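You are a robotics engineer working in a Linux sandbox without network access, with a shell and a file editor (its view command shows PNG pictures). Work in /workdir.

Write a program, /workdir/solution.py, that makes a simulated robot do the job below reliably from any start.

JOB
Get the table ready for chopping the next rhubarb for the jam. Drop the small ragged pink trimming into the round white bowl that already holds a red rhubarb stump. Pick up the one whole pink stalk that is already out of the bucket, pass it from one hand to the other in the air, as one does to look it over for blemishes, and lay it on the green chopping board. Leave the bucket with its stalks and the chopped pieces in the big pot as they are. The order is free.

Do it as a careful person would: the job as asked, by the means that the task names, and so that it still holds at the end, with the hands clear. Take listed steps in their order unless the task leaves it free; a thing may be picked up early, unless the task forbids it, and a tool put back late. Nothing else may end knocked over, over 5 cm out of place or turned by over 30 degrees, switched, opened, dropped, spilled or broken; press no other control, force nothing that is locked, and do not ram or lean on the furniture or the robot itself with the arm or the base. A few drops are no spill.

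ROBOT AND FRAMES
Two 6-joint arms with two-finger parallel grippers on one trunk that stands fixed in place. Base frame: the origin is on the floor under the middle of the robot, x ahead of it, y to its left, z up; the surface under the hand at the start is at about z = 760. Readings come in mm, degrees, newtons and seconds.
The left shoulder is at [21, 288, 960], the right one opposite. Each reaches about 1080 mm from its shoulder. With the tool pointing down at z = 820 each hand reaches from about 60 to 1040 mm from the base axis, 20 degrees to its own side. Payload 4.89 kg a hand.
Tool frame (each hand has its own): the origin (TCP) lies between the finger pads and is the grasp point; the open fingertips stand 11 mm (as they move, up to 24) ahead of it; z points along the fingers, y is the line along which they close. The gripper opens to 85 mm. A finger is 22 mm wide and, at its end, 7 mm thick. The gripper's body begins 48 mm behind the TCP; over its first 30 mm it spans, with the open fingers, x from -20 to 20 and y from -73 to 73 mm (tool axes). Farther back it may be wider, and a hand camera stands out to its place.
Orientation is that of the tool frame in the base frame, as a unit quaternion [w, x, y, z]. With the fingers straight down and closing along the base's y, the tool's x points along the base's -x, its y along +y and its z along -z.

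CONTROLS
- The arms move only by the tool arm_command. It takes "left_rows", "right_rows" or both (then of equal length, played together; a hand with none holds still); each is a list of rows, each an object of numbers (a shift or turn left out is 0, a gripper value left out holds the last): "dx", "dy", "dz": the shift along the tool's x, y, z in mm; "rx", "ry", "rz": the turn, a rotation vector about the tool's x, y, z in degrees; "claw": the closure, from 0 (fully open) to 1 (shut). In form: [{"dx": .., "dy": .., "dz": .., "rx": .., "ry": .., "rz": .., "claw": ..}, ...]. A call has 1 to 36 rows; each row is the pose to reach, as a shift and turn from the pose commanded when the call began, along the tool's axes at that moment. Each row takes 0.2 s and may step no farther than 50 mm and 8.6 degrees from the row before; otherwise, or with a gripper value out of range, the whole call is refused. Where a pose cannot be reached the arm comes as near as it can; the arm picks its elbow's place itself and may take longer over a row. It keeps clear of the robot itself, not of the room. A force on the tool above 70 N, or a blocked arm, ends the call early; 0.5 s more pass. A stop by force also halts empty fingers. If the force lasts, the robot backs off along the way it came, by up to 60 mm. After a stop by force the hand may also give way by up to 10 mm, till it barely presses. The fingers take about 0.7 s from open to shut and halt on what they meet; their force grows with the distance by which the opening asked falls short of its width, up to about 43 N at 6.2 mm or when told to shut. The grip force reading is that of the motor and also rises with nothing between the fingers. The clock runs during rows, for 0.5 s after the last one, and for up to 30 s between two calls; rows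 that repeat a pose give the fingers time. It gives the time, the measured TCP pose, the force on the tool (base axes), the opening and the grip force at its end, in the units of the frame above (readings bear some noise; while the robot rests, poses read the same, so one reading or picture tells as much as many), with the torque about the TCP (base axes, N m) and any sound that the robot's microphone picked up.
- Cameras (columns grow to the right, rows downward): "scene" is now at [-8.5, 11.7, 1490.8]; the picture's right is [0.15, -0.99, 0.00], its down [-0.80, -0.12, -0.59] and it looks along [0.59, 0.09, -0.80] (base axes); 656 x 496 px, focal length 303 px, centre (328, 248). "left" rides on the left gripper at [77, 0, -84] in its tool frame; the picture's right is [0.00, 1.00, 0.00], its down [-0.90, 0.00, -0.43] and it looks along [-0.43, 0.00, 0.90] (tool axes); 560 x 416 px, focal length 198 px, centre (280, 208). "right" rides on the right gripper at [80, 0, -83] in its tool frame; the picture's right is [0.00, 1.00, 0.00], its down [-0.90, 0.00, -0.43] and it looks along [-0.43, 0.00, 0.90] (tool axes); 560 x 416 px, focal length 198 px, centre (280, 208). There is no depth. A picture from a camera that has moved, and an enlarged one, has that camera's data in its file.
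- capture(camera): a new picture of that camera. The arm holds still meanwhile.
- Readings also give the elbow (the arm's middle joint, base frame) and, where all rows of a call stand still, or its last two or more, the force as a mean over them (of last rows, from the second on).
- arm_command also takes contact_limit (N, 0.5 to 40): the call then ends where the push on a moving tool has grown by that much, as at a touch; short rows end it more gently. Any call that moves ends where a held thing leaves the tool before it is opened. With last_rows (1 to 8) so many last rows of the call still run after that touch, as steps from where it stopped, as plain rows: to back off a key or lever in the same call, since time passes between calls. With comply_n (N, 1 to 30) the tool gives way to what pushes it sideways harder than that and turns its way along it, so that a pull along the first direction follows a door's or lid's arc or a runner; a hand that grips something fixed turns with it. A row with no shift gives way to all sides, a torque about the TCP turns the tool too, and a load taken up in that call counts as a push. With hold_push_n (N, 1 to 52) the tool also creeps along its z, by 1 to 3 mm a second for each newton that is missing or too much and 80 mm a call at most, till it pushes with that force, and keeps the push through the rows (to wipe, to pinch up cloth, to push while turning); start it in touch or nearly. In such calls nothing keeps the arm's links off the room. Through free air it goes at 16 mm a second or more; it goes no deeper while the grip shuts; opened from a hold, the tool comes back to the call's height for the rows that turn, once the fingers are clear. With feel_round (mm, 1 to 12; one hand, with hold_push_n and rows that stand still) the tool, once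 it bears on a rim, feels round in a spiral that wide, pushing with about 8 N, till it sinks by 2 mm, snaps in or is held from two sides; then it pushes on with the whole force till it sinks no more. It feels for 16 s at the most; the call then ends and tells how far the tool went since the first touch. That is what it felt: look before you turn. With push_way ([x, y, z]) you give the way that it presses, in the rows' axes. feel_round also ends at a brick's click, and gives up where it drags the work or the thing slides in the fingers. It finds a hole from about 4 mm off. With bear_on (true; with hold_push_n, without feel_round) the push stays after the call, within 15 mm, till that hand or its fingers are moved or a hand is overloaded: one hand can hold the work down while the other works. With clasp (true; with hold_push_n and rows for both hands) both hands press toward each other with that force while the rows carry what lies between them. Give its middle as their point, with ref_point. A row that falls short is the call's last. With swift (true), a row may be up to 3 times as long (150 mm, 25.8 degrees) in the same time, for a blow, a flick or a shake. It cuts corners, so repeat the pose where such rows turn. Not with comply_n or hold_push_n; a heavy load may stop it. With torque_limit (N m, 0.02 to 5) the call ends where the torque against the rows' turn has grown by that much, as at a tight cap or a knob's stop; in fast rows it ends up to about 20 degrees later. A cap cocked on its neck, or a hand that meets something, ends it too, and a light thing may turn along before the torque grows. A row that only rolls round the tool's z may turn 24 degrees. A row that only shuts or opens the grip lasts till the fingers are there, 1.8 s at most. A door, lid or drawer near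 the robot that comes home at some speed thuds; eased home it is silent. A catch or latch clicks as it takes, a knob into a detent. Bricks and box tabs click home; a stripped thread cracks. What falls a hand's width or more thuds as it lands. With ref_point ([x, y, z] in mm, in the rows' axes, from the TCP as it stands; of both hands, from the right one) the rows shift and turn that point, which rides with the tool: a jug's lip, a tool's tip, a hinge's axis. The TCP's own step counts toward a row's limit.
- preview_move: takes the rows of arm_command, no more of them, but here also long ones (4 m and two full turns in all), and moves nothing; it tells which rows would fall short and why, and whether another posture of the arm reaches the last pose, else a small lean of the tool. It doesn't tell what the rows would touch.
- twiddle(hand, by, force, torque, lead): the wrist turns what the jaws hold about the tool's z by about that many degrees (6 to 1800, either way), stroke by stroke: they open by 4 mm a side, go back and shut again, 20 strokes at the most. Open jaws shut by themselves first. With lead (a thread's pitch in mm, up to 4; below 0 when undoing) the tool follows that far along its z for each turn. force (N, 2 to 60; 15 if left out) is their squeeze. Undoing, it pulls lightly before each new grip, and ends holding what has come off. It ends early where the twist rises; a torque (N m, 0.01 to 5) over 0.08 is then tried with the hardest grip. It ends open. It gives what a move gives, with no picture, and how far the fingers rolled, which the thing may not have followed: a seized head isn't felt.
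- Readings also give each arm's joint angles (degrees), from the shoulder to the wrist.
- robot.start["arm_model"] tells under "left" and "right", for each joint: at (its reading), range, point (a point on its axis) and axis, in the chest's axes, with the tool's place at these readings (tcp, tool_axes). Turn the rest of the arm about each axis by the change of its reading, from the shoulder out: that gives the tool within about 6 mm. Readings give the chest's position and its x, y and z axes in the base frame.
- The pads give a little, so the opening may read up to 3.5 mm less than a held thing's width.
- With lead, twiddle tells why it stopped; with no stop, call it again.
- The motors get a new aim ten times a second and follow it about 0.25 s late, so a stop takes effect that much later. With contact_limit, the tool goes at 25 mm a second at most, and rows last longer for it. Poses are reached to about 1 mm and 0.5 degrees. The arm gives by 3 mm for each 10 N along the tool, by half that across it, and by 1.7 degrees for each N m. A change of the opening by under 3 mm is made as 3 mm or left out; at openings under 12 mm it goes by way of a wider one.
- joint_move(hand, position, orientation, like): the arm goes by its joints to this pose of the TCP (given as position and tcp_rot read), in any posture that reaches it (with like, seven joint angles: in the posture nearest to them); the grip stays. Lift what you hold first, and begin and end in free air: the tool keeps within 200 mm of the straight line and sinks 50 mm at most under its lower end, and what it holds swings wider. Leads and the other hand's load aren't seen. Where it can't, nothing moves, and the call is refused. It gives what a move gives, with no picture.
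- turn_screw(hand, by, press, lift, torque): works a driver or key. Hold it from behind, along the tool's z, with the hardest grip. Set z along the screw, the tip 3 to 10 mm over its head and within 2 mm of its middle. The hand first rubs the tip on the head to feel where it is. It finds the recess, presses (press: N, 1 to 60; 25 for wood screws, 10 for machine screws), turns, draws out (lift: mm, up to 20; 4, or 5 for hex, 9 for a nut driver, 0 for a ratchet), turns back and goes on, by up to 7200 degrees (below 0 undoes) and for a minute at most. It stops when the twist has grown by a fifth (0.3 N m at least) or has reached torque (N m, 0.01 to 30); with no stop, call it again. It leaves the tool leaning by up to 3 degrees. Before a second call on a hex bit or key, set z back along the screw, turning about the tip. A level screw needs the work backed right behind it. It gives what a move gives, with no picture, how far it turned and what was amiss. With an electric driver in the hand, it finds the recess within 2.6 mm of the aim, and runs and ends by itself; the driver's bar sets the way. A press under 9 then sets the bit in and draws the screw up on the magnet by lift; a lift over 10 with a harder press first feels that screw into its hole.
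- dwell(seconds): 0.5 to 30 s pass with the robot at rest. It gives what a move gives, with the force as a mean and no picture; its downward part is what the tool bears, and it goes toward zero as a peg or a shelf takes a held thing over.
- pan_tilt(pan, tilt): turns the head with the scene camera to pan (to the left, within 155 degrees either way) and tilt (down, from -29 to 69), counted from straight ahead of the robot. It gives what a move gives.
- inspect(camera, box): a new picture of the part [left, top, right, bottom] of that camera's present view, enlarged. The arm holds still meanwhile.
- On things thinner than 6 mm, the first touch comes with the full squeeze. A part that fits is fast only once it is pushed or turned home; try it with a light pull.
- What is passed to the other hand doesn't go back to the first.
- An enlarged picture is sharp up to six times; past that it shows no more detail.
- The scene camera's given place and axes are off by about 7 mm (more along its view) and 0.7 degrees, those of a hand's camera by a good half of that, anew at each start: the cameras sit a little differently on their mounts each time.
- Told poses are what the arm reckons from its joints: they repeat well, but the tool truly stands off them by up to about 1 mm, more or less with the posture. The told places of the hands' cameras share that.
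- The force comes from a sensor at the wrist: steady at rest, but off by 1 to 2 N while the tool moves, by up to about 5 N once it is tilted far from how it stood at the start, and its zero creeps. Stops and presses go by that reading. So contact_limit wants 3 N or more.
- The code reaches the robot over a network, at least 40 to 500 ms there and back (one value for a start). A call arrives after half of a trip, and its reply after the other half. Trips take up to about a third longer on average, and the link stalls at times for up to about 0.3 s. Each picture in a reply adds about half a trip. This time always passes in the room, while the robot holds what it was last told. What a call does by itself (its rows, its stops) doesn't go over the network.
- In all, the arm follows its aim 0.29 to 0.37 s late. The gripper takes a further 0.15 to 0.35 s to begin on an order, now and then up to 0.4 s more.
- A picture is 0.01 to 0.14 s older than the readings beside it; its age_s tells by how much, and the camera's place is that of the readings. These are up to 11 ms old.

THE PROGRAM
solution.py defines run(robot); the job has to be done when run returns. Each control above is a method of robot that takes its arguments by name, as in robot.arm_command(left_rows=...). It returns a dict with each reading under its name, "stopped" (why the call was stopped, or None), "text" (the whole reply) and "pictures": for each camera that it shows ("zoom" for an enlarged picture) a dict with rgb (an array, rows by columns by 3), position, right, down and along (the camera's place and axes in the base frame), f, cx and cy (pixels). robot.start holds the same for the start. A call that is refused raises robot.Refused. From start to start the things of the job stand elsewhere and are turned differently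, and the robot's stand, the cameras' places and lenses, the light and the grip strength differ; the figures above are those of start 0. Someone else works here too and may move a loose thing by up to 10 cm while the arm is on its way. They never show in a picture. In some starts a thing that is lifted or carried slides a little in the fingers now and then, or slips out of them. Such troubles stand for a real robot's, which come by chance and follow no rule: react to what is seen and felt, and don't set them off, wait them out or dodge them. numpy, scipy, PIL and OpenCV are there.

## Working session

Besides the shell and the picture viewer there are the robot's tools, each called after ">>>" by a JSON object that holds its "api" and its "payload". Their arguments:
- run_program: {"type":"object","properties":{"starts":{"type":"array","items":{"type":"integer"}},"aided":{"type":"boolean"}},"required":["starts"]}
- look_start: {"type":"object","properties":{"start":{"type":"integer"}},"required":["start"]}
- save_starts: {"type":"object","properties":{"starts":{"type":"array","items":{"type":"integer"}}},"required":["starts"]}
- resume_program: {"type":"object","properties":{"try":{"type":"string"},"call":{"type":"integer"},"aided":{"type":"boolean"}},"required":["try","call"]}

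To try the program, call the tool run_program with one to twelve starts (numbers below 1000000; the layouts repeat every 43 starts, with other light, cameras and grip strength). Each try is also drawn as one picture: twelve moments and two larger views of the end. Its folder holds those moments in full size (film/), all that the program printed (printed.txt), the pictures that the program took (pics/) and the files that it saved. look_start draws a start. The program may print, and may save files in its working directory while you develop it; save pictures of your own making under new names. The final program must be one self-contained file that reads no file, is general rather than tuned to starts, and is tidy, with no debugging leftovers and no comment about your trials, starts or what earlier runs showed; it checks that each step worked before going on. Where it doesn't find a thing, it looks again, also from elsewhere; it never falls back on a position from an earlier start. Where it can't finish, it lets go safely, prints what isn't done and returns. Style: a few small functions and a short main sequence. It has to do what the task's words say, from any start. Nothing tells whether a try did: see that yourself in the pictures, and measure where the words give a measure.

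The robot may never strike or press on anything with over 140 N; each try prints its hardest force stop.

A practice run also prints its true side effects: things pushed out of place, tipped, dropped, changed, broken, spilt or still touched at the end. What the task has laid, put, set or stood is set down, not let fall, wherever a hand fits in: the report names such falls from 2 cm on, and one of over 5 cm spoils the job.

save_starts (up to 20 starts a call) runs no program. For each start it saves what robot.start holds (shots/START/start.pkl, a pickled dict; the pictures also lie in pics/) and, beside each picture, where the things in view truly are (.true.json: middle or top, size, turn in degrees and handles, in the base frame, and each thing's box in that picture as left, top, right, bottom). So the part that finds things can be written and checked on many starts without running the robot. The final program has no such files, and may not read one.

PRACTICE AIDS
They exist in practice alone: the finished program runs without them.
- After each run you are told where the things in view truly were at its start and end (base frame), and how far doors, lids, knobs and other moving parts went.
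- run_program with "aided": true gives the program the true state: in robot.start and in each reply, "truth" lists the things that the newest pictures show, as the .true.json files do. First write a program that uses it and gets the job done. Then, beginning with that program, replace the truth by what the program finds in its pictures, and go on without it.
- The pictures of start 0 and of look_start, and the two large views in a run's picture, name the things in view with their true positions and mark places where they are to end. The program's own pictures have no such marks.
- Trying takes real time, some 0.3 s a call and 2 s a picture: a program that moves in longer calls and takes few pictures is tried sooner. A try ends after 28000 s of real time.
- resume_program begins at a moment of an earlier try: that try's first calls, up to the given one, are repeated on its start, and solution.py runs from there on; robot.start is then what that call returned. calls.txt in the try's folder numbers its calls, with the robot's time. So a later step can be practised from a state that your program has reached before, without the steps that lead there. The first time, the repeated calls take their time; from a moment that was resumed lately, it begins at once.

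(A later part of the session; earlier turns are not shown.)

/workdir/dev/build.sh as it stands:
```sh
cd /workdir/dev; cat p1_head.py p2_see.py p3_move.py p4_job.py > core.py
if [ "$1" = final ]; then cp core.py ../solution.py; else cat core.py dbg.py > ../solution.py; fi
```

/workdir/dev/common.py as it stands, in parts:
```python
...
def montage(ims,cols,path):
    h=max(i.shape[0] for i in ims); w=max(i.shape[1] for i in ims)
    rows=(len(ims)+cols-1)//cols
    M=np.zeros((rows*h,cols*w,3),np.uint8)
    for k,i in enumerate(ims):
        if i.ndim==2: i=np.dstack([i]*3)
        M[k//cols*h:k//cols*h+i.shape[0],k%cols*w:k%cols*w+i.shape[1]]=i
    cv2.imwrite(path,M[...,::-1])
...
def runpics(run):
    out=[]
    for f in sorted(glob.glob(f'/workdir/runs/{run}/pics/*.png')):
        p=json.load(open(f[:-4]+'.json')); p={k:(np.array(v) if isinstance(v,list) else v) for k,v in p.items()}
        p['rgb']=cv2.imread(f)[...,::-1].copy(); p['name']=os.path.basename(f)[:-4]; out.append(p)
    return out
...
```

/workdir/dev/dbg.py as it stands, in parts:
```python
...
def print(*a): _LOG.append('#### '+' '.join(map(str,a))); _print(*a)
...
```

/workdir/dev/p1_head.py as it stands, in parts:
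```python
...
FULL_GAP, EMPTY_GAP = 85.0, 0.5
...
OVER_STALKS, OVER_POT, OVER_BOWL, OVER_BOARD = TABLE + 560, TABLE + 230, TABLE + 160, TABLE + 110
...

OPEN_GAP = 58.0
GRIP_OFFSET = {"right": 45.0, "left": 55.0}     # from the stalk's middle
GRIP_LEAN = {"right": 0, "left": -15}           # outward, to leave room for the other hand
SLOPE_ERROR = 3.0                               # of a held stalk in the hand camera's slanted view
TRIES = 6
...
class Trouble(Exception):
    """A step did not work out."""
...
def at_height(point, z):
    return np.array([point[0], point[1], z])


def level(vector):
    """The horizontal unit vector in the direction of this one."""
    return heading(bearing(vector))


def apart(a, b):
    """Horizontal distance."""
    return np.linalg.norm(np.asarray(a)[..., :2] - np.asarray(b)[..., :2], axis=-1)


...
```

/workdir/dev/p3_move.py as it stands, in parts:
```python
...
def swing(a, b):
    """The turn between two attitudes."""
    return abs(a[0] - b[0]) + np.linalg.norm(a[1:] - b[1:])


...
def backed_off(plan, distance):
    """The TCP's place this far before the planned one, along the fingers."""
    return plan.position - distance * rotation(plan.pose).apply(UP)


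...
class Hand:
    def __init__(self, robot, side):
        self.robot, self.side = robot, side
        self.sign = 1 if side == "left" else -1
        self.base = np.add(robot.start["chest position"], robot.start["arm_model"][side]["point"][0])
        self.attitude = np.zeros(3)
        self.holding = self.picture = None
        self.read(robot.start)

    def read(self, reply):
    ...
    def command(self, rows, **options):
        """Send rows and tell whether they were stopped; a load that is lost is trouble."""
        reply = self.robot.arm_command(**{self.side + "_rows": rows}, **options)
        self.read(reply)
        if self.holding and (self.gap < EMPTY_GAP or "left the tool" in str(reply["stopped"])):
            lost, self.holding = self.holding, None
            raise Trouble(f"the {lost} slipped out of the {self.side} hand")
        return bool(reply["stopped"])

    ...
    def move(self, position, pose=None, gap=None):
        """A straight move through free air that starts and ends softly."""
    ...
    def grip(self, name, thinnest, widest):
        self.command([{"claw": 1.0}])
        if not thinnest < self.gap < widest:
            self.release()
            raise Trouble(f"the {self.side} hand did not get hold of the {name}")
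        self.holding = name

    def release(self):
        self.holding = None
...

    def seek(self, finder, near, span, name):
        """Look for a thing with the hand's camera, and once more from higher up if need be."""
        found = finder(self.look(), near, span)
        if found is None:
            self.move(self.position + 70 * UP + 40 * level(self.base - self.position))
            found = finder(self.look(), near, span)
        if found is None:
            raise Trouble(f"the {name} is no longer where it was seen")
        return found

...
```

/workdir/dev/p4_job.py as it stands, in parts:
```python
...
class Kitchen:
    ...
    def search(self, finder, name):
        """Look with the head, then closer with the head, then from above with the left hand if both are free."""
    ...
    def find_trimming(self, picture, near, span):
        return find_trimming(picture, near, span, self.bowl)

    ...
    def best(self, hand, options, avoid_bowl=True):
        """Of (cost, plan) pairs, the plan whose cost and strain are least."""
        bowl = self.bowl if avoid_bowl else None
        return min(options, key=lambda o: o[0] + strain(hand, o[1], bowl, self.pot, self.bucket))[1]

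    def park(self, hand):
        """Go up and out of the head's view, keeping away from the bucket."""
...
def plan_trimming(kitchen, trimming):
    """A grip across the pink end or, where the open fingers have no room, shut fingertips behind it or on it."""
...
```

```bash
cd /workdir; cat dev/p4_job.py; cat dev/dbg.py
```

```text
# ---------------------------------------------------------------- the workplace

class Kitchen:
    """Both hands, the head camera, and what has been seen to stand in the way."""

    def __init__(self, robot):
        self.robot = robot
        self.left, self.right = Hand(robot, "left"), Hand(robot, "right")
        self.head_error = np.zeros(3)
        self.bowl = self.pot = self.bucket = None
        self.stalk_passed = False

    def glance(self, finder, box=None):
        """Look over the table, or closer at a part of the view, with the head."""
        if box is None:
            picture = self.robot.capture(camera="scene")["pictures"]["scene"]
        else:
            picture = self.robot.inspect(camera="scene", box=box)["pictures"]["zoom"]
        return finder(dict(picture, position=picture["position"] + self.head_error), [600, 0], (950, 1600))

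    def search(self, finder, name):
        """Look with the head, then closer with the head, then from above with the left hand if both are free."""
        found = None
        for box in (None, [180, 110, 476, 334], [40, 150, 336, 374], [320, 110, 616, 334]):
            if found is None:
                found = self.glance(finder, box)
        if found is None and not self.left.holding and not self.right.holding:
            for x, y in ((450, 420), (480, 220), (520, 20), (700, -30)):
                if found is None:
                    self.left.move(np.array([x, y, OVER_POT + 50]), attitude(-90), gap=FULL_GAP)
                    found = finder(self.left.look(), [x, y - 100], (900, 900))
            self.park(self.left)
        if found is None:
            raise Trouble(f"the {name} is not to be seen")
        return found

    def find_trimming(self, picture, near, span):
        return find_trimming(picture, near, span, self.bowl)

    def correct_head(self, from_head, from_hand):
        """A hand's camera close by is truer than the head's; a large difference means that the thing moved."""
        shift = at_height(from_hand - from_head, 0)
        if np.linalg.norm(self.head_error + shift) < 32:
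            self.head_error, self.bowl, self.pot = self.head_error + shift, self.bowl + shift, self.pot + shift

    def best(self, hand, options, avoid_bowl=True):
        """Of (cost, plan) pairs, the plan whose cost and strain are least."""
        bowl = self.bowl if avoid_bowl else None
        return min(options, key=lambda o: o[0] + strain(hand, o[1], bowl, self.pot, self.bucket))[1]

    def park(self, hand):
        """Go up and out of the head's view, keeping away from the bucket."""
        if hand.position[2] < OVER_BOARD:
            hand.move(hand.position - hand.rotation.apply((OVER_BOARD + 10 - hand.position[2]) * UP))
        if hand.position[2] < OVER_POT - 10:
            inward = level(hand.base - hand.position) if hand is self.left else np.zeros(3)
            hand.move(at_height(hand.position + 50 * inward, OVER_POT))
        if hand is self.left:
            hand.move(np.array([400, 480, OVER_POT + 210]), attitude(-45), gap=FULL_GAP)
        elif hand.position[1] > -200 or hand.position[2] < OVER_STALKS - 20:
            hand.move(at_height(np.minimum(hand.position[:2], [600, 100]), OVER_STALKS), gap=FULL_GAP)
            hand.move(np.array([250, -250, OVER_STALKS]), attitude(30))

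    def let_go(self):
        """Set down whatever is held and park both hands."""
        for hand in sorted((self.left, self.right), key=lambda h: bool(h.holding)):
            if hand.holding:
                with suppress(Trouble):
                    hand.feel(at_height(hand.position, TABLE + 15), force=6)
                hand.release()
            self.park(hand)


def clear_the_view(kitchen):
    """Draw the right hand away from among the bucket's stalks and park both hands."""
    right = kitchen.right
    kitchen.park(kitchen.left)
    kitchen.robot.pan_tilt(pan=0, tilt=55)
    beside = right.position - [0, 200, 0]
    seen = [kitchen.glance(find_bucket), find_bucket(right.look(), beside, (700, 600))]
    bucket = min((b for b in seen if b is not None), key=lambda b: apart(b, right.position), default=beside)
    away = level(right.position - bucket)
    # Stretching out any farther would lower the elbow onto the stalks' tops.
    farthest = [max(right.position[0], bucket[0] + BUCKET_RADIUS + 80), np.inf, np.inf]
    right.feel(np.minimum(right.position + 50 * level(away * [2, 1, 0]), farthest), force=5)
    right.move(np.minimum(right.position + 130 * level(away * [0.5, 1, 0]) + 70 * UP, farthest))
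    kitchen.park(right)


def survey(kitchen):
    """Find what the hands have to keep clear of."""
    kitchen.bucket = kitchen.search(find_bucket, "bucket")
    kitchen.pot = kitchen.search(find_pot, "pot")
    kitchen.bowl = kitchen.search(find_bowl, "bowl")


# ---------------------------------------------------------------- the trimming

def way_out(kitchen, point):
    """The direction from a point toward the robot and away from the things near it."""
    things = ((kitchen.bowl, BOWL_RADIUS), (kitchen.pot, POT_RADIUS + POT_HANDLE), (kitchen.bucket, 2 * BUCKET_RADIUS))
    pushes = [level(point - middle) / max(apart(point, middle) - radius, 25) ** 2 for middle, radius in things]
    return level(sum(pushes) + level(-point) / 100 ** 2)


def plan_trimming(kitchen, trimming):
    """A grip across the pink end or, where the open fingers have no room, shut fingertips behind it or on it."""
    hand, options = kitchen.left, []
    for half_turns, skew, lean in product(range(-2, 3), (0, -12, 12), range(-10, 30, 5)):
        pose = attitude(bearing(trimming.axis) + 180 * half_turns + skew, lean, bearing(trimming.axis) + skew)
        cost = 0.02 * skew ** 2 + 0.01 * (lean - 3) ** 2 + 0.4 * max(0, -lean)
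        options.append((cost, touching(trimming.centre, TABLE, pose, OPEN_GAP)))
    out = way_out(kitchen, trimming.centre)
    for behind, yaw, lean, toward in product((0, 30), range(-180, 136, 45), (8, 20, 32), range(0, 360, 45)):
        point = trimming.centre + 12 * trimming.axis - behind * out
        options.append((22 - behind / 3 + 0.005 * lean ** 2, touching(point, TABLE, attitude(yaw, lean, toward), 0)))
    return kitchen.best(hand, [(cost + 0.015 * swing(plan.pose, hand.attitude), plan) for cost, plan in options])


def close_in(kitchen, trimming):
    """Come down to the trimming, looking again on the way; returns it and the plan as last corrected."""
    hand = kitchen.left
    plan = plan_trimming(kitchen, trimming)
    hand.move(at_height(plan.position + 150 * level(hand.base - plan.position), OVER_POT), plan.pose, plan.gap)
    for look in range(TRIES):
        hand.move(backed_off(plan, 105), plan.pose, plan.gap)
        seen = hand.seek(kitchen.find_trimming, trimming.centre, (340, 340), "trimming")
        if look == 0:
            kitchen.correct_head(trimming.centre, seen.centre)
        bowl = find_bowl(hand.picture, kitchen.bowl, (420, 420))
        kitchen.bowl = kitchen.bowl if bowl is None else bowl
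        trimming, last, plan = seen, plan, plan_trimming(kitchen, seen)
        if swing(plan.pose, last.pose) < 25 and apart(backed_off(plan, 105), backed_off(last, 105)) < 35:
            break
        hand.move(at_height(hand.position + 80 * level(hand.base - hand.position), OVER_POT))
        hand.move(hand.position, plan.pose, plan.gap)
    hand.move(backed_off(plan, 45), plan.pose, plan.gap)
    seen = kitchen.find_trimming(hand.look(), trimming.centre, (300, 300)) or trimming      # the fingers may hide it
    if apart(seen.centre, trimming.centre) > 15:
        raise Trouble("the trimming has moved")
    return trimming, plan._replace(position=plan.position + seen.centre - trimming.centre)


def pick_trimming(kitchen, trimming):
    """Take up the trimming, first drawing it into the open if need be; returns its middle in the tool frame."""
    hand = kitchen.left
    for _ in range(TRIES):
        trimming, plan = close_in(kitchen, trimming)
        hand.feel(backed_off(plan, 14))
        hand.land(plan.position)
        if plan.gap:
            break
        hand.drag(50 * way_out(kitchen, trimming.centre))
        kitchen.park(hand)
        survey(kitchen)
        trimming = kitchen.search(kitchen.find_trimming, "trimming")
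    else:
        raise Trouble("there is no room to take the trimming")
    hand.move(hand.position + (tips_ahead(30) - tips_ahead(OPEN_GAP) - 1) * UP)
    hand.grip("trimming", 2.5, 45)
    middle = hand.rotation.inv().apply(11 * trimming.axis) + 18 * UP
    hand.move(hand.position - hand.rotation.apply(90 * UP))
    hand.move(at_height(hand.position, OVER_BOWL))
    return middle


def plan_drop(kitchen, middle):
    """The plan that brings this point of the left tool just under the bowl's rim."""
    hand, options = kitchen.left, []
    for turn, lean, side in product(range(-135, 136, 45), range(0, 45, 5), (0, -25, -50)):
        pose = attitude(hand.attitude[0] + turn, lean, bearing(hand.base - kitchen.bowl) + side)
        position = kitchen.bowl - 14 * UP - rotation(pose).apply(middle)
        stretch = hand.body(at_height(position, OVER_BOWL), pose, 0)[1]
        cost = 0.03 * abs(turn) + 0.006 * lean ** 2 + 0.1 * max(0.0, stretch - EASY_STRETCH) ** 2
        options.append((cost, Plan(position, pose, 48)))
    return kitchen.best(hand, options, avoid_bowl=False)


def reach_over_bowl(kitchen, middle):
    """Hold the left hand over the bowl, as a second look confirms; returns the plan for the drop."""
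    hand = kitchen.left
    for _ in range(TRIES):
        plan, aim = plan_drop(kitchen, middle), kitchen.bowl
        hand.move(at_height(plan.position, OVER_BOWL), plan.pose)
        seen = find_bowl(hand.look(), aim, (450, 450))
        if seen is None:
            hand.move(at_height(hand.position + 80 * level(hand.base - aim), OVER_POT))
            hand.move(np.array([420, 200, OVER_POT]))
            seen = kitchen.search(find_bowl, "bowl")
            hand.move(at_height(seen + 120 * level(hand.base - seen), OVER_POT))
            hand.move(at_height(plan.position, OVER_BOWL))
        kitchen.bowl = seen
        if apart(seen, aim) < 25:
            return plan._replace(position=plan.position + seen - aim)
    raise Trouble("the hand does not get over the bowl")


def drop_trimming(kitchen, middle):
    hand = kitchen.left
    for _ in range(TRIES):
        plan = reach_over_bowl(kitchen, middle)
        hand.move(at_height(plan.position, OVER_BOWL - 15))
        hand.feel(plan.position, force=3)
        arrived = hand.position[2] < plan.position[2] + 30
        if arrived:
            hand.release()
        hand.move(at_height(hand.position, OVER_BOWL))
        if arrived:
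            return
    raise Trouble("the hand does not get into the bowl")


def look_into_bowl(kitchen):
    """A picture from over the bowl; the left hand is parked afterwards."""
    hand = kitchen.left
    if apart(hand.position, kitchen.bowl) > BOWL_RADIUS:
        hand.move(at_height(kitchen.bowl + 160 * level(hand.base - kitchen.bowl), OVER_POT + 30))
        reach_over_bowl(kitchen, np.zeros(3))
    picture = hand.look()
    kitchen.park(hand)
    return picture


def trimming_step(kitchen):
    survey(kitchen)
    trimming = kitchen.glance(kitchen.find_trimming)
    if trimming is None:
        picture = look_into_bowl(kitchen)
        if trimming_in_bowl(picture, kitchen.bowl):
            return
        trimming = (kitchen.find_trimming(picture, kitchen.bowl, (500, 500))
                    or kitchen.search(kitchen.find_trimming, "trimming"))
    drop_trimming(kitchen, pick_trimming(kitchen, trimming))
    if not trimming_in_bowl(look_into_bowl(kitchen), kitchen.bowl):
        raise Trouble("the trimming is not in the bowl")


# ---------------------------------------------------------------- the stalk

def plan_stalk_grip(kitchen, hand, stalk):
    """Take the stalk a little off its middle, toward the hand's own side, with the camera outward."""
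    outward = stalk.axis * (hand.sign if stalk.axis[1] > 0 else -hand.sign)
    point = stalk.centre + GRIP_OFFSET[hand.side] * outward
    return kitchen.best(hand, [(-lean, touching(point, TABLE, attitude(bearing(-outward), lean), OPEN_GAP))
                               for lean in range(GRIP_LEAN[hand.side], -35, -5)])


def pick_stalk(kitchen, hand):
    stalk = kitchen.search(find_stalk, "stalk")
    plan = plan_stalk_grip(kitchen, hand, stalk)
    if hand is kitchen.right:
        hand.move(np.array([330, 100, OVER_STALKS]), plan.pose)
    hand.move(at_height(plan.position + 40 * level(hand.base - plan.position), OVER_POT), plan.pose)
    for _ in range(TRIES):
        hand.move(at_height(plan.position, OVER_BOWL), leant(plan.pose, -GRIP_LEAN[hand.side]))
        last, stalk = stalk, hand.seek(find_stalk, stalk.centre, (640, 640), "stalk")
        plan = plan_stalk_grip(kitchen, hand, stalk)
        if alike(stalk, last, 20, 6):
            break
    hand.move(plan.position + 35 * UP, plan.pose, plan.gap)
    hand.land(plan.position, slack=13)
    hand.move(hand.position + (tips_ahead(20) - tips_ahead(OPEN_GAP) + 1) * UP)
    hand.grip("stalk", 8, 32)
    hand.move(at_height(hand.position, OVER_BOARD))


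def plan_taking(kitchen):
    """Look the held stalk over; returns the left hand's plan, its distance from the middle, and the stalk's slope."""
    left, right = kitchen.left, kitchen.right
    outward = heading(right.attitude[0])
    left.move(right.position + [120, 165, 125], attitude(-90), gap=OPEN_GAP)
    seen = find_held_stalk(left.look(), right.position, outward)
    if seen is None or seen[0] < STALK_LENGTH / 2:
        raise Trouble("the stalk does not stick out of the right hand as it should")
    middle = seen[0] - STALK_LENGTH / 2
    slope = seen[1] - np.clip(seen[1], -SLOPE_ERROR, SLOPE_ERROR)
    spacing = max(middle + GRIP_OFFSET["left"], 95)
    underside = right.tip_height() + spacing * np.tan(np.radians(slope))
    pose = attitude(bearing(-outward), np.clip(GRIP_LEAN["left"] + slope, -35, -10))
    return touching(right.position + spacing * outward, underside - 7, pose, 20), spacing - middle, slope


def hand_over(kitchen, board):
    """Pass the stalk from the right hand to the left, which ends holding it level; returns how far from its middle."""
    left, right = kitchen.left, kitchen.right
    y = np.clip(right.position[1], board.centre[1] + 260, 220)
    right.move(np.array([board.centre[0] + 10, y, PASSING]), turned(right.attitude, 90))
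    plan, offset, slope = plan_taking(kitchen)
    left.move(backed_off(plan, 90), plan.pose)
    left.move(backed_off(plan, 35))
    if left.feel(plan.position):
        raise Trouble("the left hand bumped the stalk")
    left.grip("stalk", 8, 32)
    right.release()
    right.move(right.position - right.rotation.apply(70 * UP))
    left.move(left.position, leant(plan.pose, -slope))
    kitchen.stalk_passed = True
    kitchen.park(right)
    return offset


def plan_laying(kitchen, board, offset):
    """Lay the stalk along the diagonal that keeps it and the hand farthest from the bucket."""
    slant = np.degrees(np.arctan2(BOARD_WIDTH - 20, BOARD_LENGTH - 12))
    outward = max((heading(bearing(board.axis) + a) for a in (slant, -slant, 180 + slant, 180 - slant)),
                  key=lambda d: apart(board.centre + offset * d, kitchen.bucket)
                  + 2 * apart(board.centre + np.outer([-1, 1], d) * STALK_LENGTH / 2, kitchen.bucket).min())
    pose = turned(kitchen.left.attitude, (bearing(-outward) + 225) % 360 - 225)
    return touching(board.centre + offset * outward, board.centre[2], pose, 20)


def lay_stalk(kitchen, offset):
    hand = kitchen.left
    board = kitchen.search(find_board, "board")
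    for _ in range(TRIES):
        plan = plan_laying(kitchen, board, offset)
        hand.move(plan.position + 50 * UP, plan.pose)
        last, board = board, kitchen.glance(find_board)
        if board is None or alike(board, last, 15, 8):
            break
    hand.move(plan.position + 30 * UP)
    hand.land(plan.position, force=6, slack=20)
    hand.release()


def stalk_on_board(kitchen):
    stalk, board = kitchen.search(find_stalk, "stalk"), kitchen.search(find_board, "board")
    ends = stalk.centre - board.centre + np.outer([-1, 1], stalk.axis) * STALK_LENGTH / 2
    across = np.cross(UP, board.axis)
    return abs(ends @ board.axis).max() < BOARD_LENGTH / 2 + 35 and abs(ends @ across).max() < BOARD_WIDTH / 2 + 35


def stalk_step(kitchen):
    survey(kitchen)
    if kitchen.stalk_passed:
        pick_stalk(kitchen, kitchen.left)
        offset = GRIP_OFFSET["left"]
    else:
        board = kitchen.search(find_board, "board")
        pick_stalk(kitchen, kitchen.right)
        offset = hand_over(kitchen, board)
    lay_stalk(kitchen, offset)
    kitchen.park(kitchen.left)
    if not stalk_on_board(kitchen):
        raise Trouble("the stalk does not lie well on the board")


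# ---------------------------------------------------------------- the job

def persist(kitchen, step):
    """Run a step until it has worked; tells whether it did."""
    for _ in range(TRIES):
        try:
            step(kitchen)
            return True
        except (Trouble, kitchen.robot.Refused) as trouble:
            print(f"starting over: {trouble}")
        try:
            kitchen.let_go()
        except (Trouble, kitchen.robot.Refused) as trouble:
            print(f"while letting go: {trouble}")
    return False


def run(robot):
    kitchen = Kitchen(robot)
    ready = persist(kitchen, clear_the_view)
    for step, name in ((trimming_step, "the trimming into the bowl"), (stalk_step, "the stalk onto the board")):
        print(f"{'done' if ready and persist(kitchen, step) else 'not done'}: {name}")


# ======== practice only
import json as _json
_LOG=[]; _run=run; _T={}
def note(*a): _LOG.append('      '+' '.join(str(x) for x in a))
def _f(v): return '['+' '.join('%.0f'%x for x in np.ravel(v))+']'
class _Spy:
    def __init__(s,r): s._r=r; s.start=r.start; s.Refused=r.Refused; s.n=0; s.path=[]
    def __getattr__(s,name):
        def call(**kw):
            r=getattr(s._r,name)(**kw); s.n+=1
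            if name=='arm_command':
                h='left' if 'left_rows' in kw else 'right'
                s.path.append((s.n,h,kw[h+'_rows'],{k:r[k] for k in r if k.startswith(h)},r['stopped']))
                extra=[l for l in r['text'].split('\n') if ':' not in l or l.split(':')[0].split('_')[0].split(' ')[0] not in ('clock','left','right','chest','head')]
                _LOG.append(f"{s.n} t{r['clock']} {h} {_f(r[h+'_position'])} q{_f(r[h+'_joint angles'])} gap {r[h+'_finger_gap']} F{_f(r[h+'_ft_force'])} {'feel ' if 'contact_limit' in kw else ''}{' | '.join(extra)[:170]}")
            elif name in('capture','inspect'):
                T=r.get('truth') or []; T=T['things'] if isinstance(T,dict) else T; o=''
                for t in T:
                    if t['name'] in('rhubarb trimming','scrap bowl','chopping board') or (t['name']=='rhubarb stalk' and t.get('size',[0])[0]==341):
                        v=(tuple(t['centre']),t['yaw'],t['tilt'])
                        if _T.get(t['name'])!=v: _T[t['name']]=v; o+=f" <{t['name'].split()[1]} {_f(v[0])} y{v[1]:.0f} t{v[2]}>"
                _LOG.append(f"{s.n} {name} {kw.get('camera')}{o}")
            return r
        return call
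def _wrap(name):
    f=globals()[name]
    def g(*a,**k):
        r=f(*a,**k)
        if isinstance(r,Thing): o=_f(r.centre)+' ax %.0f pitch %.1f'%(bearing(r.axis),np.degrees(np.arcsin(r.axis[2])))
        elif isinstance(r,tuple): o=' '.join((' '.join(_f(y) for y in x) if isinstance(x,Plan) else '%.1f'%x if np.ndim(x)==0 else _f(x)) for x in r)
        elif isinstance(r,np.ndarray): o=_f(r)
        else: o=str(r)
        _LOG.append(f'      {name} -> {o}'); return r
    globals()[name]=g
for _n in [n for n in list(globals()) if n.startswith(('find_','plan_')) and n!='find_rim']+['stalk_on_board']: _wrap(_n)
_print=print
def print(*a): _LOG.append('#### '+' '.join(map(str,a))); _print(*a)
def run(robot):
    spy=_Spy(robot)
    try: _run(spy)
    finally:
        open('log.txt','w').write('\n'.join(_LOG)+'\n')
        _json.dump({'start':{k:v for k,v in robot.start.items() if k.startswith(('left','right'))},'path':spy.path},open('path.json','w'))
```

```bash
cd /workdir; ls runs | tail -30; cat dev/brief.py; cat dev/slide.py; cat solution.py | tail -40
```

```text
019_start3
019_start4
019_start6
019_start8
019_start9
020_start13
020_start14
020_start15
020_start16
020_start17
020_start18
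020_start19
020_start20
020_start22
020_start24
021_start1000
021_start1003
021_start1006
021_start1012
021_start1015
021_start1018
021_start1033
021_start1036
021_start1039
022_start1033
023_start1033
024_start1033
025_start1033
026_start1033
027_start1033
import sys,re,glob
for f in sorted(glob.glob(f'/workdir/runs/{sys.argv[1]}_*/log.txt')):
    L=open(f).read().split('\n'); out=[]; last={}
    for i,l in enumerate(L):
        m=re.match(r'(\d+) t[\d.]+ (left|right) \[(.*?)\] q\[(.*?)\] gap ([\d.]+) F\[(.*?)\] ?(.*)',l)
        if m:
            n,h,p,q,g,F,ex=m.groups(); g=float(g)
            if 'force on the tool changed' in ex: out.append(f'T{p.split()[2]}')
            ex=re.sub(r'stopped in row \d+ \(\w+ hand\): the force on the tool changed.*','',ex).replace('feel','').strip(' |')
            if ex: out.append(f'[{n}: {ex[:70]}]')
            if g<40 and abs(g-last.get(h,85))>0.9: out.append(f'{h[0]}g{g}')
            if max(abs(float(x)) for x in F.split())>3.5: out.append(f'F{F}')
            if abs(float(q.split()[6]))>160: out.append('roll'+q.split()[6])
            last[h]=g
        elif '####' in l and 'done:' not in l[:11]: out.append(l[5:])
        elif 'inbowl' in l: out.append(l.strip())
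        elif '-> None' in l: out.append(l.strip().replace(' -> None','?').replace('find_',''))
        elif 'held_stalk' in l: out.append('p'+l.split()[-1])
        if i>8:
            for m in re.finditer(r'<(bowl|board) (.*?)>',l): out.append(f'<{l.split()[0]} {m.group(1)} {m.group(2)}>')
    print(f.split('/')[-2][4:],' '.join(out))
import sys,re,glob,numpy as np
for f in sorted(sum([glob.glob(f'/workdir/runs/{a}_*/log.txt') for a in sys.argv[1:]],[])):
    pos={};gap={};out=[]
    for l in open(f):
        m=re.match(r'(\d+) t[\d.]+ (left|right) \[(.*?)\] q\[(.*?)\] gap ([\d.]+)',l)
        if m: pos[m[2]]=np.array(m[3].split(),float); gap[m[2]]=float(m[5])
        for m in re.finditer(r'<(stalk|trimming) \[(.*?)\] y(-?\d+) t(\d+)',l):
            c=np.array(m[2].split(),float)
            for h in pos:
                if 5<gap[h]<40 and c[2]>800: d=c-pos[h]; out.append(f'{m[1][0]}{h[0]} {np.hypot(*d[:2]):.0f},{d[2]:.0f},t{m[4]}')
    print(f.split('/')[-2],' | '.join(out))
import numpy as np
def run(robot):
    def tell(r):
        T=r.get('truth') or []; T=T['things'] if isinstance(T,dict) else T
        return [(t['centre'],t['yaw'],t['tilt']) for t in T if 'trimming' in t['name']]
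    g=robot.start['left_finger_gap']
    r=robot.arm_command(left_rows=[{'claw':1-(g-1.5)/85}]); print(r['left_finger_gap'],r['left_finger_force'])
    for k in range(7):
        r=robot.arm_command(left_rows=[{'dz':-7},{'dz':-15}])
        print(r['left_position'],r['left_finger_gap'],r['left_finger_force'],r['stopped'],tell(robot.capture(camera='left')))
    for k in range(5):
        r=robot.arm_command(left_rows=[{'dy':(-1)**k*d} for d in range(5,80,5)])
        print(r['left_position'],r['left_finger_gap'],r['stopped'],tell(robot.capture(camera='left')))
```

```bash
cd /workdir; for d in runs/018_start* runs/020_start*; do echo -n "$d: "; grep -E "^[0-9]+ t[0-9.]+ left" $d/log.txt | awk '{for(i=1;i<=NF;i++) if($i=="gap") print $(i+1)}' | awk '$1<45 && $1>0.5' | head -8 | tr '\n' ' '; echo; done; cat runs/021_start1033/calls.txt | sed -n 1,45p | cut -c1-160
```

```text
runs/018_start129: 26.7 26.7 26.7 26.7 26.7 26.7 16.7 16.7 
runs/018_start158: 27.5 27.5 27.5 27.5 27.5 27.5 16.8 16.8 
runs/018_start201: 25.2 25.2 25.2 25.2 25.2 24.8 16.8 16.8 
runs/018_start21: 26.4 26.4 26.4 26.4 26.4 26.1 16.8 16.8 
runs/018_start215: 25.2 25.2 25.2 25.2 25.2 25.2 16.9 17.3 
runs/018_start228: 26.4 26.4 26.4 26.4 26.4 26.4 16.4 16.7 
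runs/018_start258: 29.2 28.5 28.5 28.5 28.5 28.5 16.8 17.2 
runs/018_start30: 28.9 28.9 28.9 28.9 28.9 28.9 16.6 16.6 
runs/018_start301: 32.0 32.0 32.0 31.2 31.2 31.2 16.8 17.2 
runs/018_start316: 30.4 30.4 30.4 30.4 30.4 30.4 16.8 16.8 
runs/018_start329: 28.4 28.4 28.4 28.0 28.0 26.0 16.8 16.8 
runs/018_start7: 26.8 26.8 26.8 26.8 26.8 26.8 16.7 17.2 
runs/020_start13: 27.6 27.6 27.6 27.6 27.6 27.6 16.4 16.9 
runs/020_start14: 28.1 28.1 28.1 28.1 28.1 28.1 16.7 17.3 
runs/020_start15: 26.9 26.9 26.9 26.9 26.9 26.9 16.6 16.6 
runs/020_start16: 27.6 27.6 27.6 27.6 27.6 27.6 16.8 16.8 
runs/020_start17: 33.1 33.1 33.1 33.1 33.1 33.1 16.8 16.8 
runs/020_start18: 26.5 26.5 26.5 26.5 26.5 25.3 25.3 24.8 
runs/020_start19: 28.8 28.8 28.8 28.8 28.8 28.8 16.8 16.8 
runs/020_start20: 29.7 27.1 27.1 27.1 27.1 27.1 16.8 16.8 
runs/020_start22: 30.4 30.4 30.4 30.4 30.4 30.4 16.8 17.2 
runs/020_start24: 25.6 25.6 25.6 25.6 25.6 25.6 16.4 16.8 
1 3.9 s arm_command
2 5.0 s pan_tilt
3 5.0 s capture
4 5.1 s capture
5 6.6 s arm_command
6 8.6 s arm_command
7 11.1 s arm_command
8 14.5 s arm_command
9 14.5 s capture
10 14.6 s capture
11 14.8 s capture
12 15.0 s capture
13 22.0 s arm_command
14 24.4 s arm_command
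15 24.5 s capture
16 26.1 s arm_command
17 26.1 s capture
18 28.4 s arm_command
19 30.2 s arm_command
20 31.5 s arm_command
21 32.9 s arm_command
22 34.6 s arm_command
23 36.6 s arm_command
24 43.2 s arm_command
25 43.3 s capture
26 43.4 s capture
27 43.5 s capture
28 43.7 s capture
29 49.8 s arm_command
30 52.0 s arm_command
31 52.0 s capture
32 53.7 s arm_command
33 53.8 s capture
34 55.4 s arm_command
35 61.2 s arm_command
36 61.3 s capture
37 61.4 s capture
38 61.5 s capture
39 61.8 s capture
40 67.7 s arm_command
41 70.0 s arm_command
42 70.0 s capture
43 71.7 s arm_command
44 71.7 s capture
45 73.4 s arm_command
```

```bash
cd /workdir; ls runs/021_start1033/pics | head -40; cat dev/common.py | head -60; cat runs/021_start1033/printed.txt
```

```text
000_left.json
000_left.png
000_right.json
000_right.png
000_scene.json
000_scene.png
003_scene.json
003_scene.png
004_right.json
004_right.png
010_scene.json
010_scene.png
011_scene.json
011_scene.png
012_scene.json
012_scene.png
013_scene.json
013_scene.png
017_left.json
017_left.png
019_left.json
019_left.png
030_scene.json
030_scene.png
031_scene.json
031_scene.png
032_scene.json
032_scene.png
033_scene.json
033_scene.png
037_left.json
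037_left.png
039_left.json
039_left.png
044_scene.json
044_scene.png
045_scene.json
045_scene.png
046_scene.json
046_scene.png
import pickle, json, glob, os, numpy as np, cv2
def load(s): return pickle.load(open(f'/workdir/shots/{s}/start.pkl','rb'))
def truth(s):
    out={}
    for c in ('scene','left','right'):
        for t in json.load(open(f'/workdir/shots/{s}/pics/000_{c}.true.json'))['things']:
            out[(t['name'],tuple(t['centre']))]=t
    return list(out.values())
def starts(): return sorted(int(os.path.basename(p)) for p in glob.glob('/workdir/shots/*') if os.path.exists(p+'/start.pkl'))
def montage(ims,cols,path):
    h=max(i.shape[0] for i in ims); w=max(i.shape[1] for i in ims)
    rows=(len(ims)+cols-1)//cols
    M=np.zeros((rows*h,cols*w,3),np.uint8)
    for k,i in enumerate(ims):
        if i.ndim==2: i=np.dstack([i]*3)
        M[k//cols*h:k//cols*h+i.shape[0],k%cols*w:k%cols*w+i.shape[1]]=i
    cv2.imwrite(path,M[...,::-1])
def label(im,t):
    im=np.ascontiguousarray(im).copy(); cv2.putText(im,str(t),(5,20),0,0.7,(255,255,0),2); return im
def ray(p,u,v):
    d=np.array(p['along'])+np.array(p['right'])*(u-p['cx'])/p['f']+np.array(p['down'])*(v-p['cy'])/p['f']
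    return np.array(p['position']),d/np.linalg.norm(d)
def tri(rays):
    A=sum(np.eye(3)-np.outer(d,d) for o,d in rays); b=sum((np.eye(3)-np.outer(d,d))@o for o,d in rays)
    x=np.linalg.solve(A,b); return x,[round(float(np.linalg.norm(np.cross(x-o,d))),1) for o,d in rays]
def offset(s):
    return np.array([t for t in truth(s) if t['name']=='scrap bowl'][0]['centre'])-[710,-130,794]
def runpics(run):
    out=[]
    for f in sorted(glob.glob(f'/workdir/runs/{run}/pics/*.png')):
        p=json.load(open(f[:-4]+'.json')); p={k:(np.array(v) if isinstance(v,list) else v) for k,v in p.items()}
        p['rgb']=cv2.imread(f)[...,::-1].copy(); p['name']=os.path.basename(f)[:-4]; out.append(p)
    return out
def show(ps,cols,path='/workdir/v/a.png',w=420):
    montage([label(cv2.resize(p['rgb'],(w,int(w*.75)),interpolation=cv2.INTER_AREA),p['name']) for p in ps],cols,path)
def project(p,X):
    d=np.asarray(X,float)-p['position']; z=d@p['along']
    return np.stack([p['cx']+p['f']*(d@p['right'])/z,p['cy']+p['f']*(d@p['down'])/z],-1)
def top(p,c,half,z,res):
    xs=np.arange(-half[0],half[0],res); ys=np.arange(-half[1],half[1],res)
    X=np.stack(np.broadcast_arrays(c[0]-xs[:,None],c[1]-ys[None],z),-1)
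    uv=project(p,X).astype(np.float32)-0.5
    return cv2.remap(p['rgb'],uv[...,0],uv[...,1],cv2.INTER_LINEAR)
starting over: the trimming slipped out of the left hand
starting over: the trimming is no longer where it was seen
starting over: the trimming is no longer where it was seen
starting over: the trimming is no longer where it was seen
starting over: the trimming is no longer where it was seen
starting over: the trimming is no longer where it was seen
not done: the trimming into the bowl
done: the stalk onto the board
```

```bash
cd /workdir; python3 -c "
import sys; sys.path.insert(0,'dev')
from common import *
P={p['name']:p for p in runpics('021_start1033')}
montage([cv2.resize(P[n]['rgb'],(700,520)) for n in ('033_scene','037_left','039_left','019_left')],2,'v/a.png')
"
```

```text
(no output)
```

View /workdir/v/a.png

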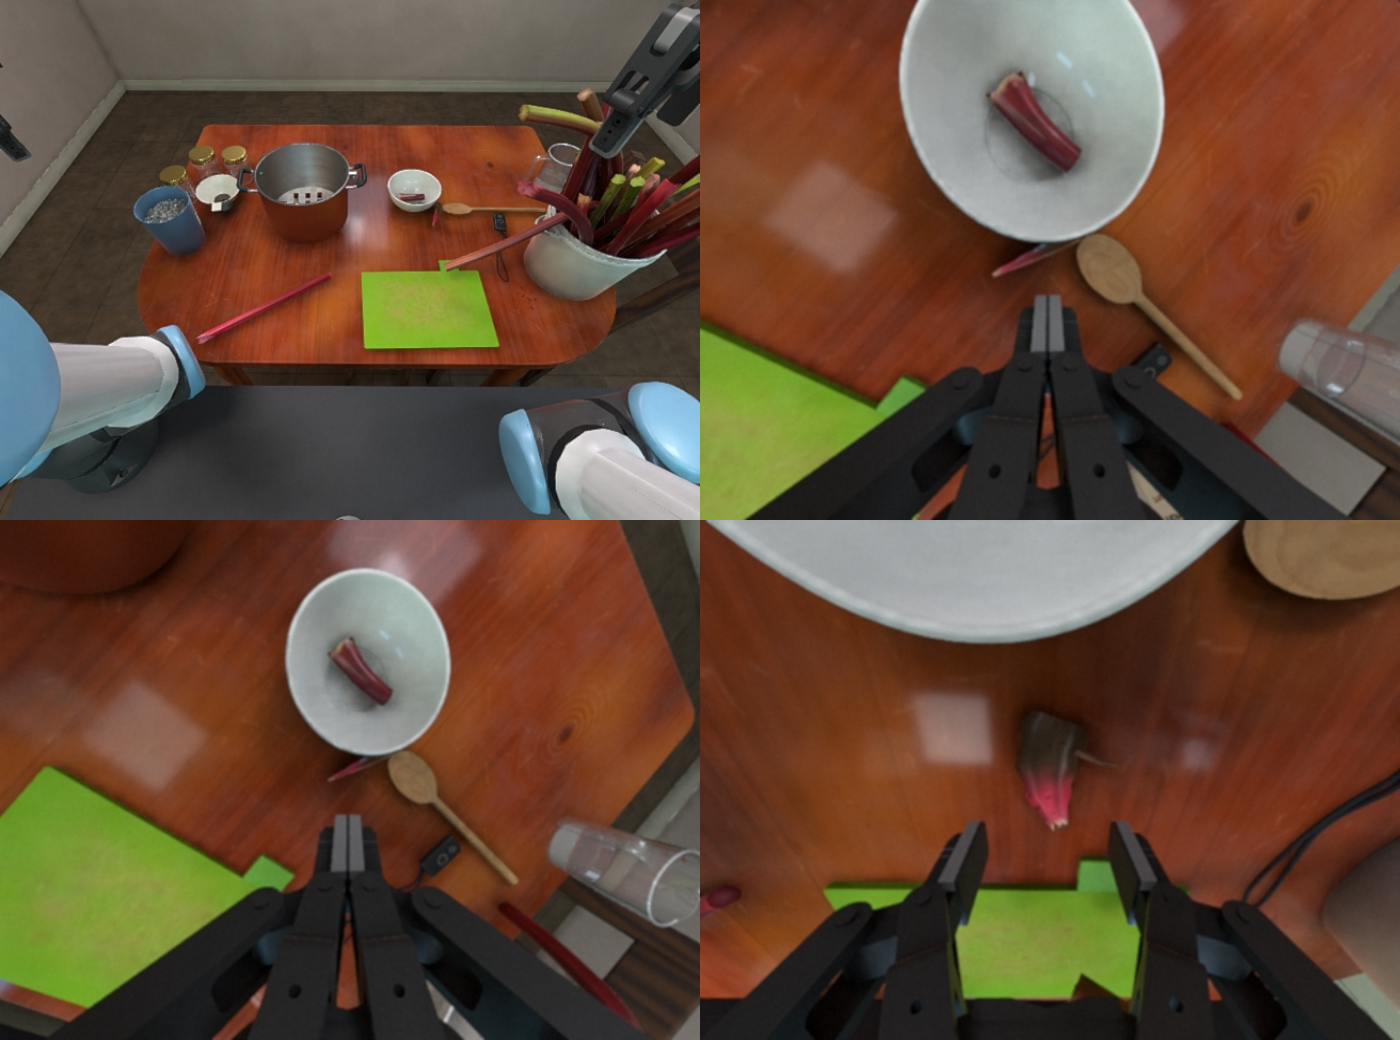

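```bash
cd /workdir; cp -r dev /tmp/dev_ctx4; python3 - <<'E'
import re
def sub(f,a,b):
    s=open(f).read(); assert s.count(a)==1,(f,a,s.count(a)); open(f,'w').write(s.replace(a,b))
m='dev/p3_move.py'; j='dev/p4_job.py'; h='dev/p1_head.py'
sub(m,"""        self.holding = self.picture = None
""","""        self.holding = self.picture = None
        self.asked_gap = 0.0
""")
sub(m,"""if self.holding and (self.gap < EMPTY_GAP or""","""if self.holding and (self.gap < self.asked_gap + EMPTY_GAP or""")
sub(m,"""        self.holding = name

""","""        self.holding, self.asked_gap = name, 0.0

    def ease_grip(self):
        \"\"\"Hold lightly; small openings can't be changed without letting go.\"\"\"
        if self.gap > 16:
            self.asked_gap = self.gap - LIGHT_SQUEEZE
            self.command([{"claw": 1 - self.asked_gap / FULL_GAP}])

""")
sub(m,"""    def seek(self, finder, near, span, name):""","""    def seek(self, finder, near, span):""")
sub(m,"""        if found is None:
            raise Trouble(f"the {name} is no longer where it was seen")
        return found
""","""        return found
""")
sub(h,"""OPEN_GAP = 58.0
""","""OPEN_GAP = 58.0
LIGHT_SQUEEZE = 1.5
""")
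sub(j,"""def plan_trimming(kitchen, trimming):""","""def plan_trimming(kitchen, trimming, may_grip=True):""")
sub(j,"""    return kitchen.best(hand, [(cost + 0.015 * swing(plan.pose, hand.attitude), plan) for cost, plan in options])
""","""    return kitchen.best(hand, [(cost + 0.015 * swing(plan.pose, hand.attitude), plan)
                               for cost, plan in options if may_grip or not plan.gap])


def approach(hand, plan):
    \"\"\"Stop the open hand a hand's width short of a plan, coming from high up and from the robot's side.\"\"\"
    hand.move(at_height(plan.position + 150 * level(hand.base - plan.position), OVER_POT), plan.pose, OPEN_GAP)
    hand.move(backed_off(plan, 105))


def close_in_by_head(kitchen, trimming):
    \"\"\"A trimming that only the head makes out stands on its edge; come down to push it over.\"\"\"
    kitchen.park(kitchen.left)
    seen = kitchen.search(kitchen.find_trimming, "trimming")
    if apart(seen.centre, trimming.centre) > 15:
        raise Trouble("the trimming has moved")
    plan = plan_trimming(kitchen, seen, may_grip=False)
    approach(kitchen.left, plan)
    kitchen.left.move(backed_off(plan, 45), gap=plan.gap)
    return seen, plan
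""")
sub(j,"""    hand.move(at_height(plan.position + 150 * level(hand.base - plan.position), OVER_POT), plan.pose, plan.gap)
    for look in range(TRIES):
        hand.move(backed_off(plan, 105), plan.pose, plan.gap)
        seen = hand.seek(kitchen.find_trimming, trimming.centre, (340, 340), "trimming")
""","""    approach(hand, plan)
    for look in range(TRIES):
        seen = hand.seek(kitchen.find_trimming, trimming.centre, (340, 340))
        if seen is None:
            return close_in_by_head(kitchen, trimming)
""")
sub(j,"""        hand.move(hand.position, plan.pose, plan.gap)
    hand.move(backed_off(plan, 45), plan.pose, plan.gap)
    seen = kitchen.find_trimming(hand.look(), trimming.centre, (300, 300)) or trimming      # the fingers may hide it
""","""        hand.move(hand.position, plan.pose)
        hand.move(backed_off(plan, 105))
    hand.move(backed_off(plan, 45), plan.pose, plan.gap)
    seen = kitchen.find_trimming(hand.look(), trimming.centre, (300, 300)) or trimming      # the fingers may hide it
""")
sub(j,"""    hand.grip("trimming", 2.5, 45)
""","""    hand.grip("trimming", 2.5, 45)
    hand.ease_grip()        # it tapers, so a hard squeeze would shoot it out
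""")
sub(j,"""        last, stalk = stalk, hand.seek(find_stalk, stalk.centre, (640, 640), "stalk")
""","""        last, stalk = stalk, hand.seek(find_stalk, stalk.centre, (640, 640))
        if stalk is None:
            raise Trouble("the stalk is no longer where it was seen")
""")
E
bash dev/build.sh; cat >> solution.py <<'E'
import pickle as _p
_run2=run
def run(robot):
    print(list(robot.start))
    _run2(robot)
E
python3 -c "import ast;ast.parse(open('/workdir/solution.py').read())"
```

```text
(no output)
```

>>> {"api": "resume_program", "payload": {"try": "021_start1033", "call": 24, "aided": true}}

```text
start 1033: the program ran to its end; ended at 163 s after 71 calls; force stops 0; side effects: none; picture: runs/028_start1033/film.png
truly, at the start (base frame, mm): rhubarb trimming middle [561.0, -213.0, 765.0], turned 90.0 degrees; scrap bowl middle [710.0, -180.0, 794.0], turned 90.0 degrees; rhubarb stalk middle [358.0, 192.0, 769.0], turned 122.0 degrees; chopping board middle [374.0, -179.0, 764.0], turned 91.0 degrees; rhubarb stalk middle [540.0, -520.0, 988.0], turned 88.0 degrees; rhubarb stalk middle [481.0, -473.0, 1023.0], turned 97.0 degrees; rhubarb stalk middle [527.0, -498.0, 959.0], turned -9.0 degrees; rhubarb stalk middle [496.0, -452.0, 959.0], turned 40.0 degrees; rhubarb stalk middle [565.0, -534.0, 933.0], turned -31.0 degrees; rhubarb stalk middle [539.0, -479.0, 907.0], turned 7.0 degrees; rhubarb stalk middle [518.0, -507.0, 897.0], turned 1.0 degrees; rhubarb stalk middle [497.0, -515.0, 913.0], turned -7.0 degrees; rhubarb stalk middle [565.0, -540.0, 874.0], turned -22.0 degrees; bucket handle middle [542.0, -529.0, 885.0], turned to -0.0 degrees (shut 0.0, open 251.0); rhubarb stalk middle [471.0, -523.0, 934.0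], turned 119.0 degrees; rhubarb stalk middle [508.0, -547.0, 914.0], turned -66.0 degrees
truly, at the end (base frame, mm): rhubarb trimming middle [709.0, -168.0, 789.0], turned -45.0 degrees; scrap bowl middle [710.0, -180.0, 794.0], turned 90.0 degrees; rhubarb stalk middle [341.0, -182.0, 777.0], turned 59.0 degrees; chopping board middle [373.0, -177.0, 764.0], turned 92.0 degrees; sugar tub middle [560.0, 450.0, 833.0], turned 50.0 degrees; rhubarb stalk middle [402.0, -437.0, 962.0], turned 91.0 degrees; rhubarb stalk middle [481.0, -473.0, 1023.0], turned 97.0 degrees; rhubarb stalk middle [387.0, -520.0, 1001.0], turned 152.0 degrees
truly, parts that move: bucket handle turns from 0 (shut) to 251 (open) degrees: -0 at the start, -0 to -0 on the way, -0 at the end; shutter button slides from 0 (shut) to 2 (open) mm: -0 at the start, -0 to -0 on the way, -0 at the end
['stopped', 'text', 'clock', 'left_position', 'left_tcp_rot', 'left_ft_force', 'left_wrist_torque', 'left_finger_gap', 'left_finger_force', 'left_joint angles', 'left_elbow', 'right_position', 'right_tcp_rot', 'right_ft_force', 'right_wrist_torque', 'right_finger_gap', 'right_finger_force', 'right_joint angles', 'right_elbow', "left joints allow a turn about the tool's z of", 'chest position', 'chest axes', 'head pan, tilt', 'heard', 'truth', 'pictures', 'arm_model']
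done: the trimming into the bowl
done: the stalk onto the board
```

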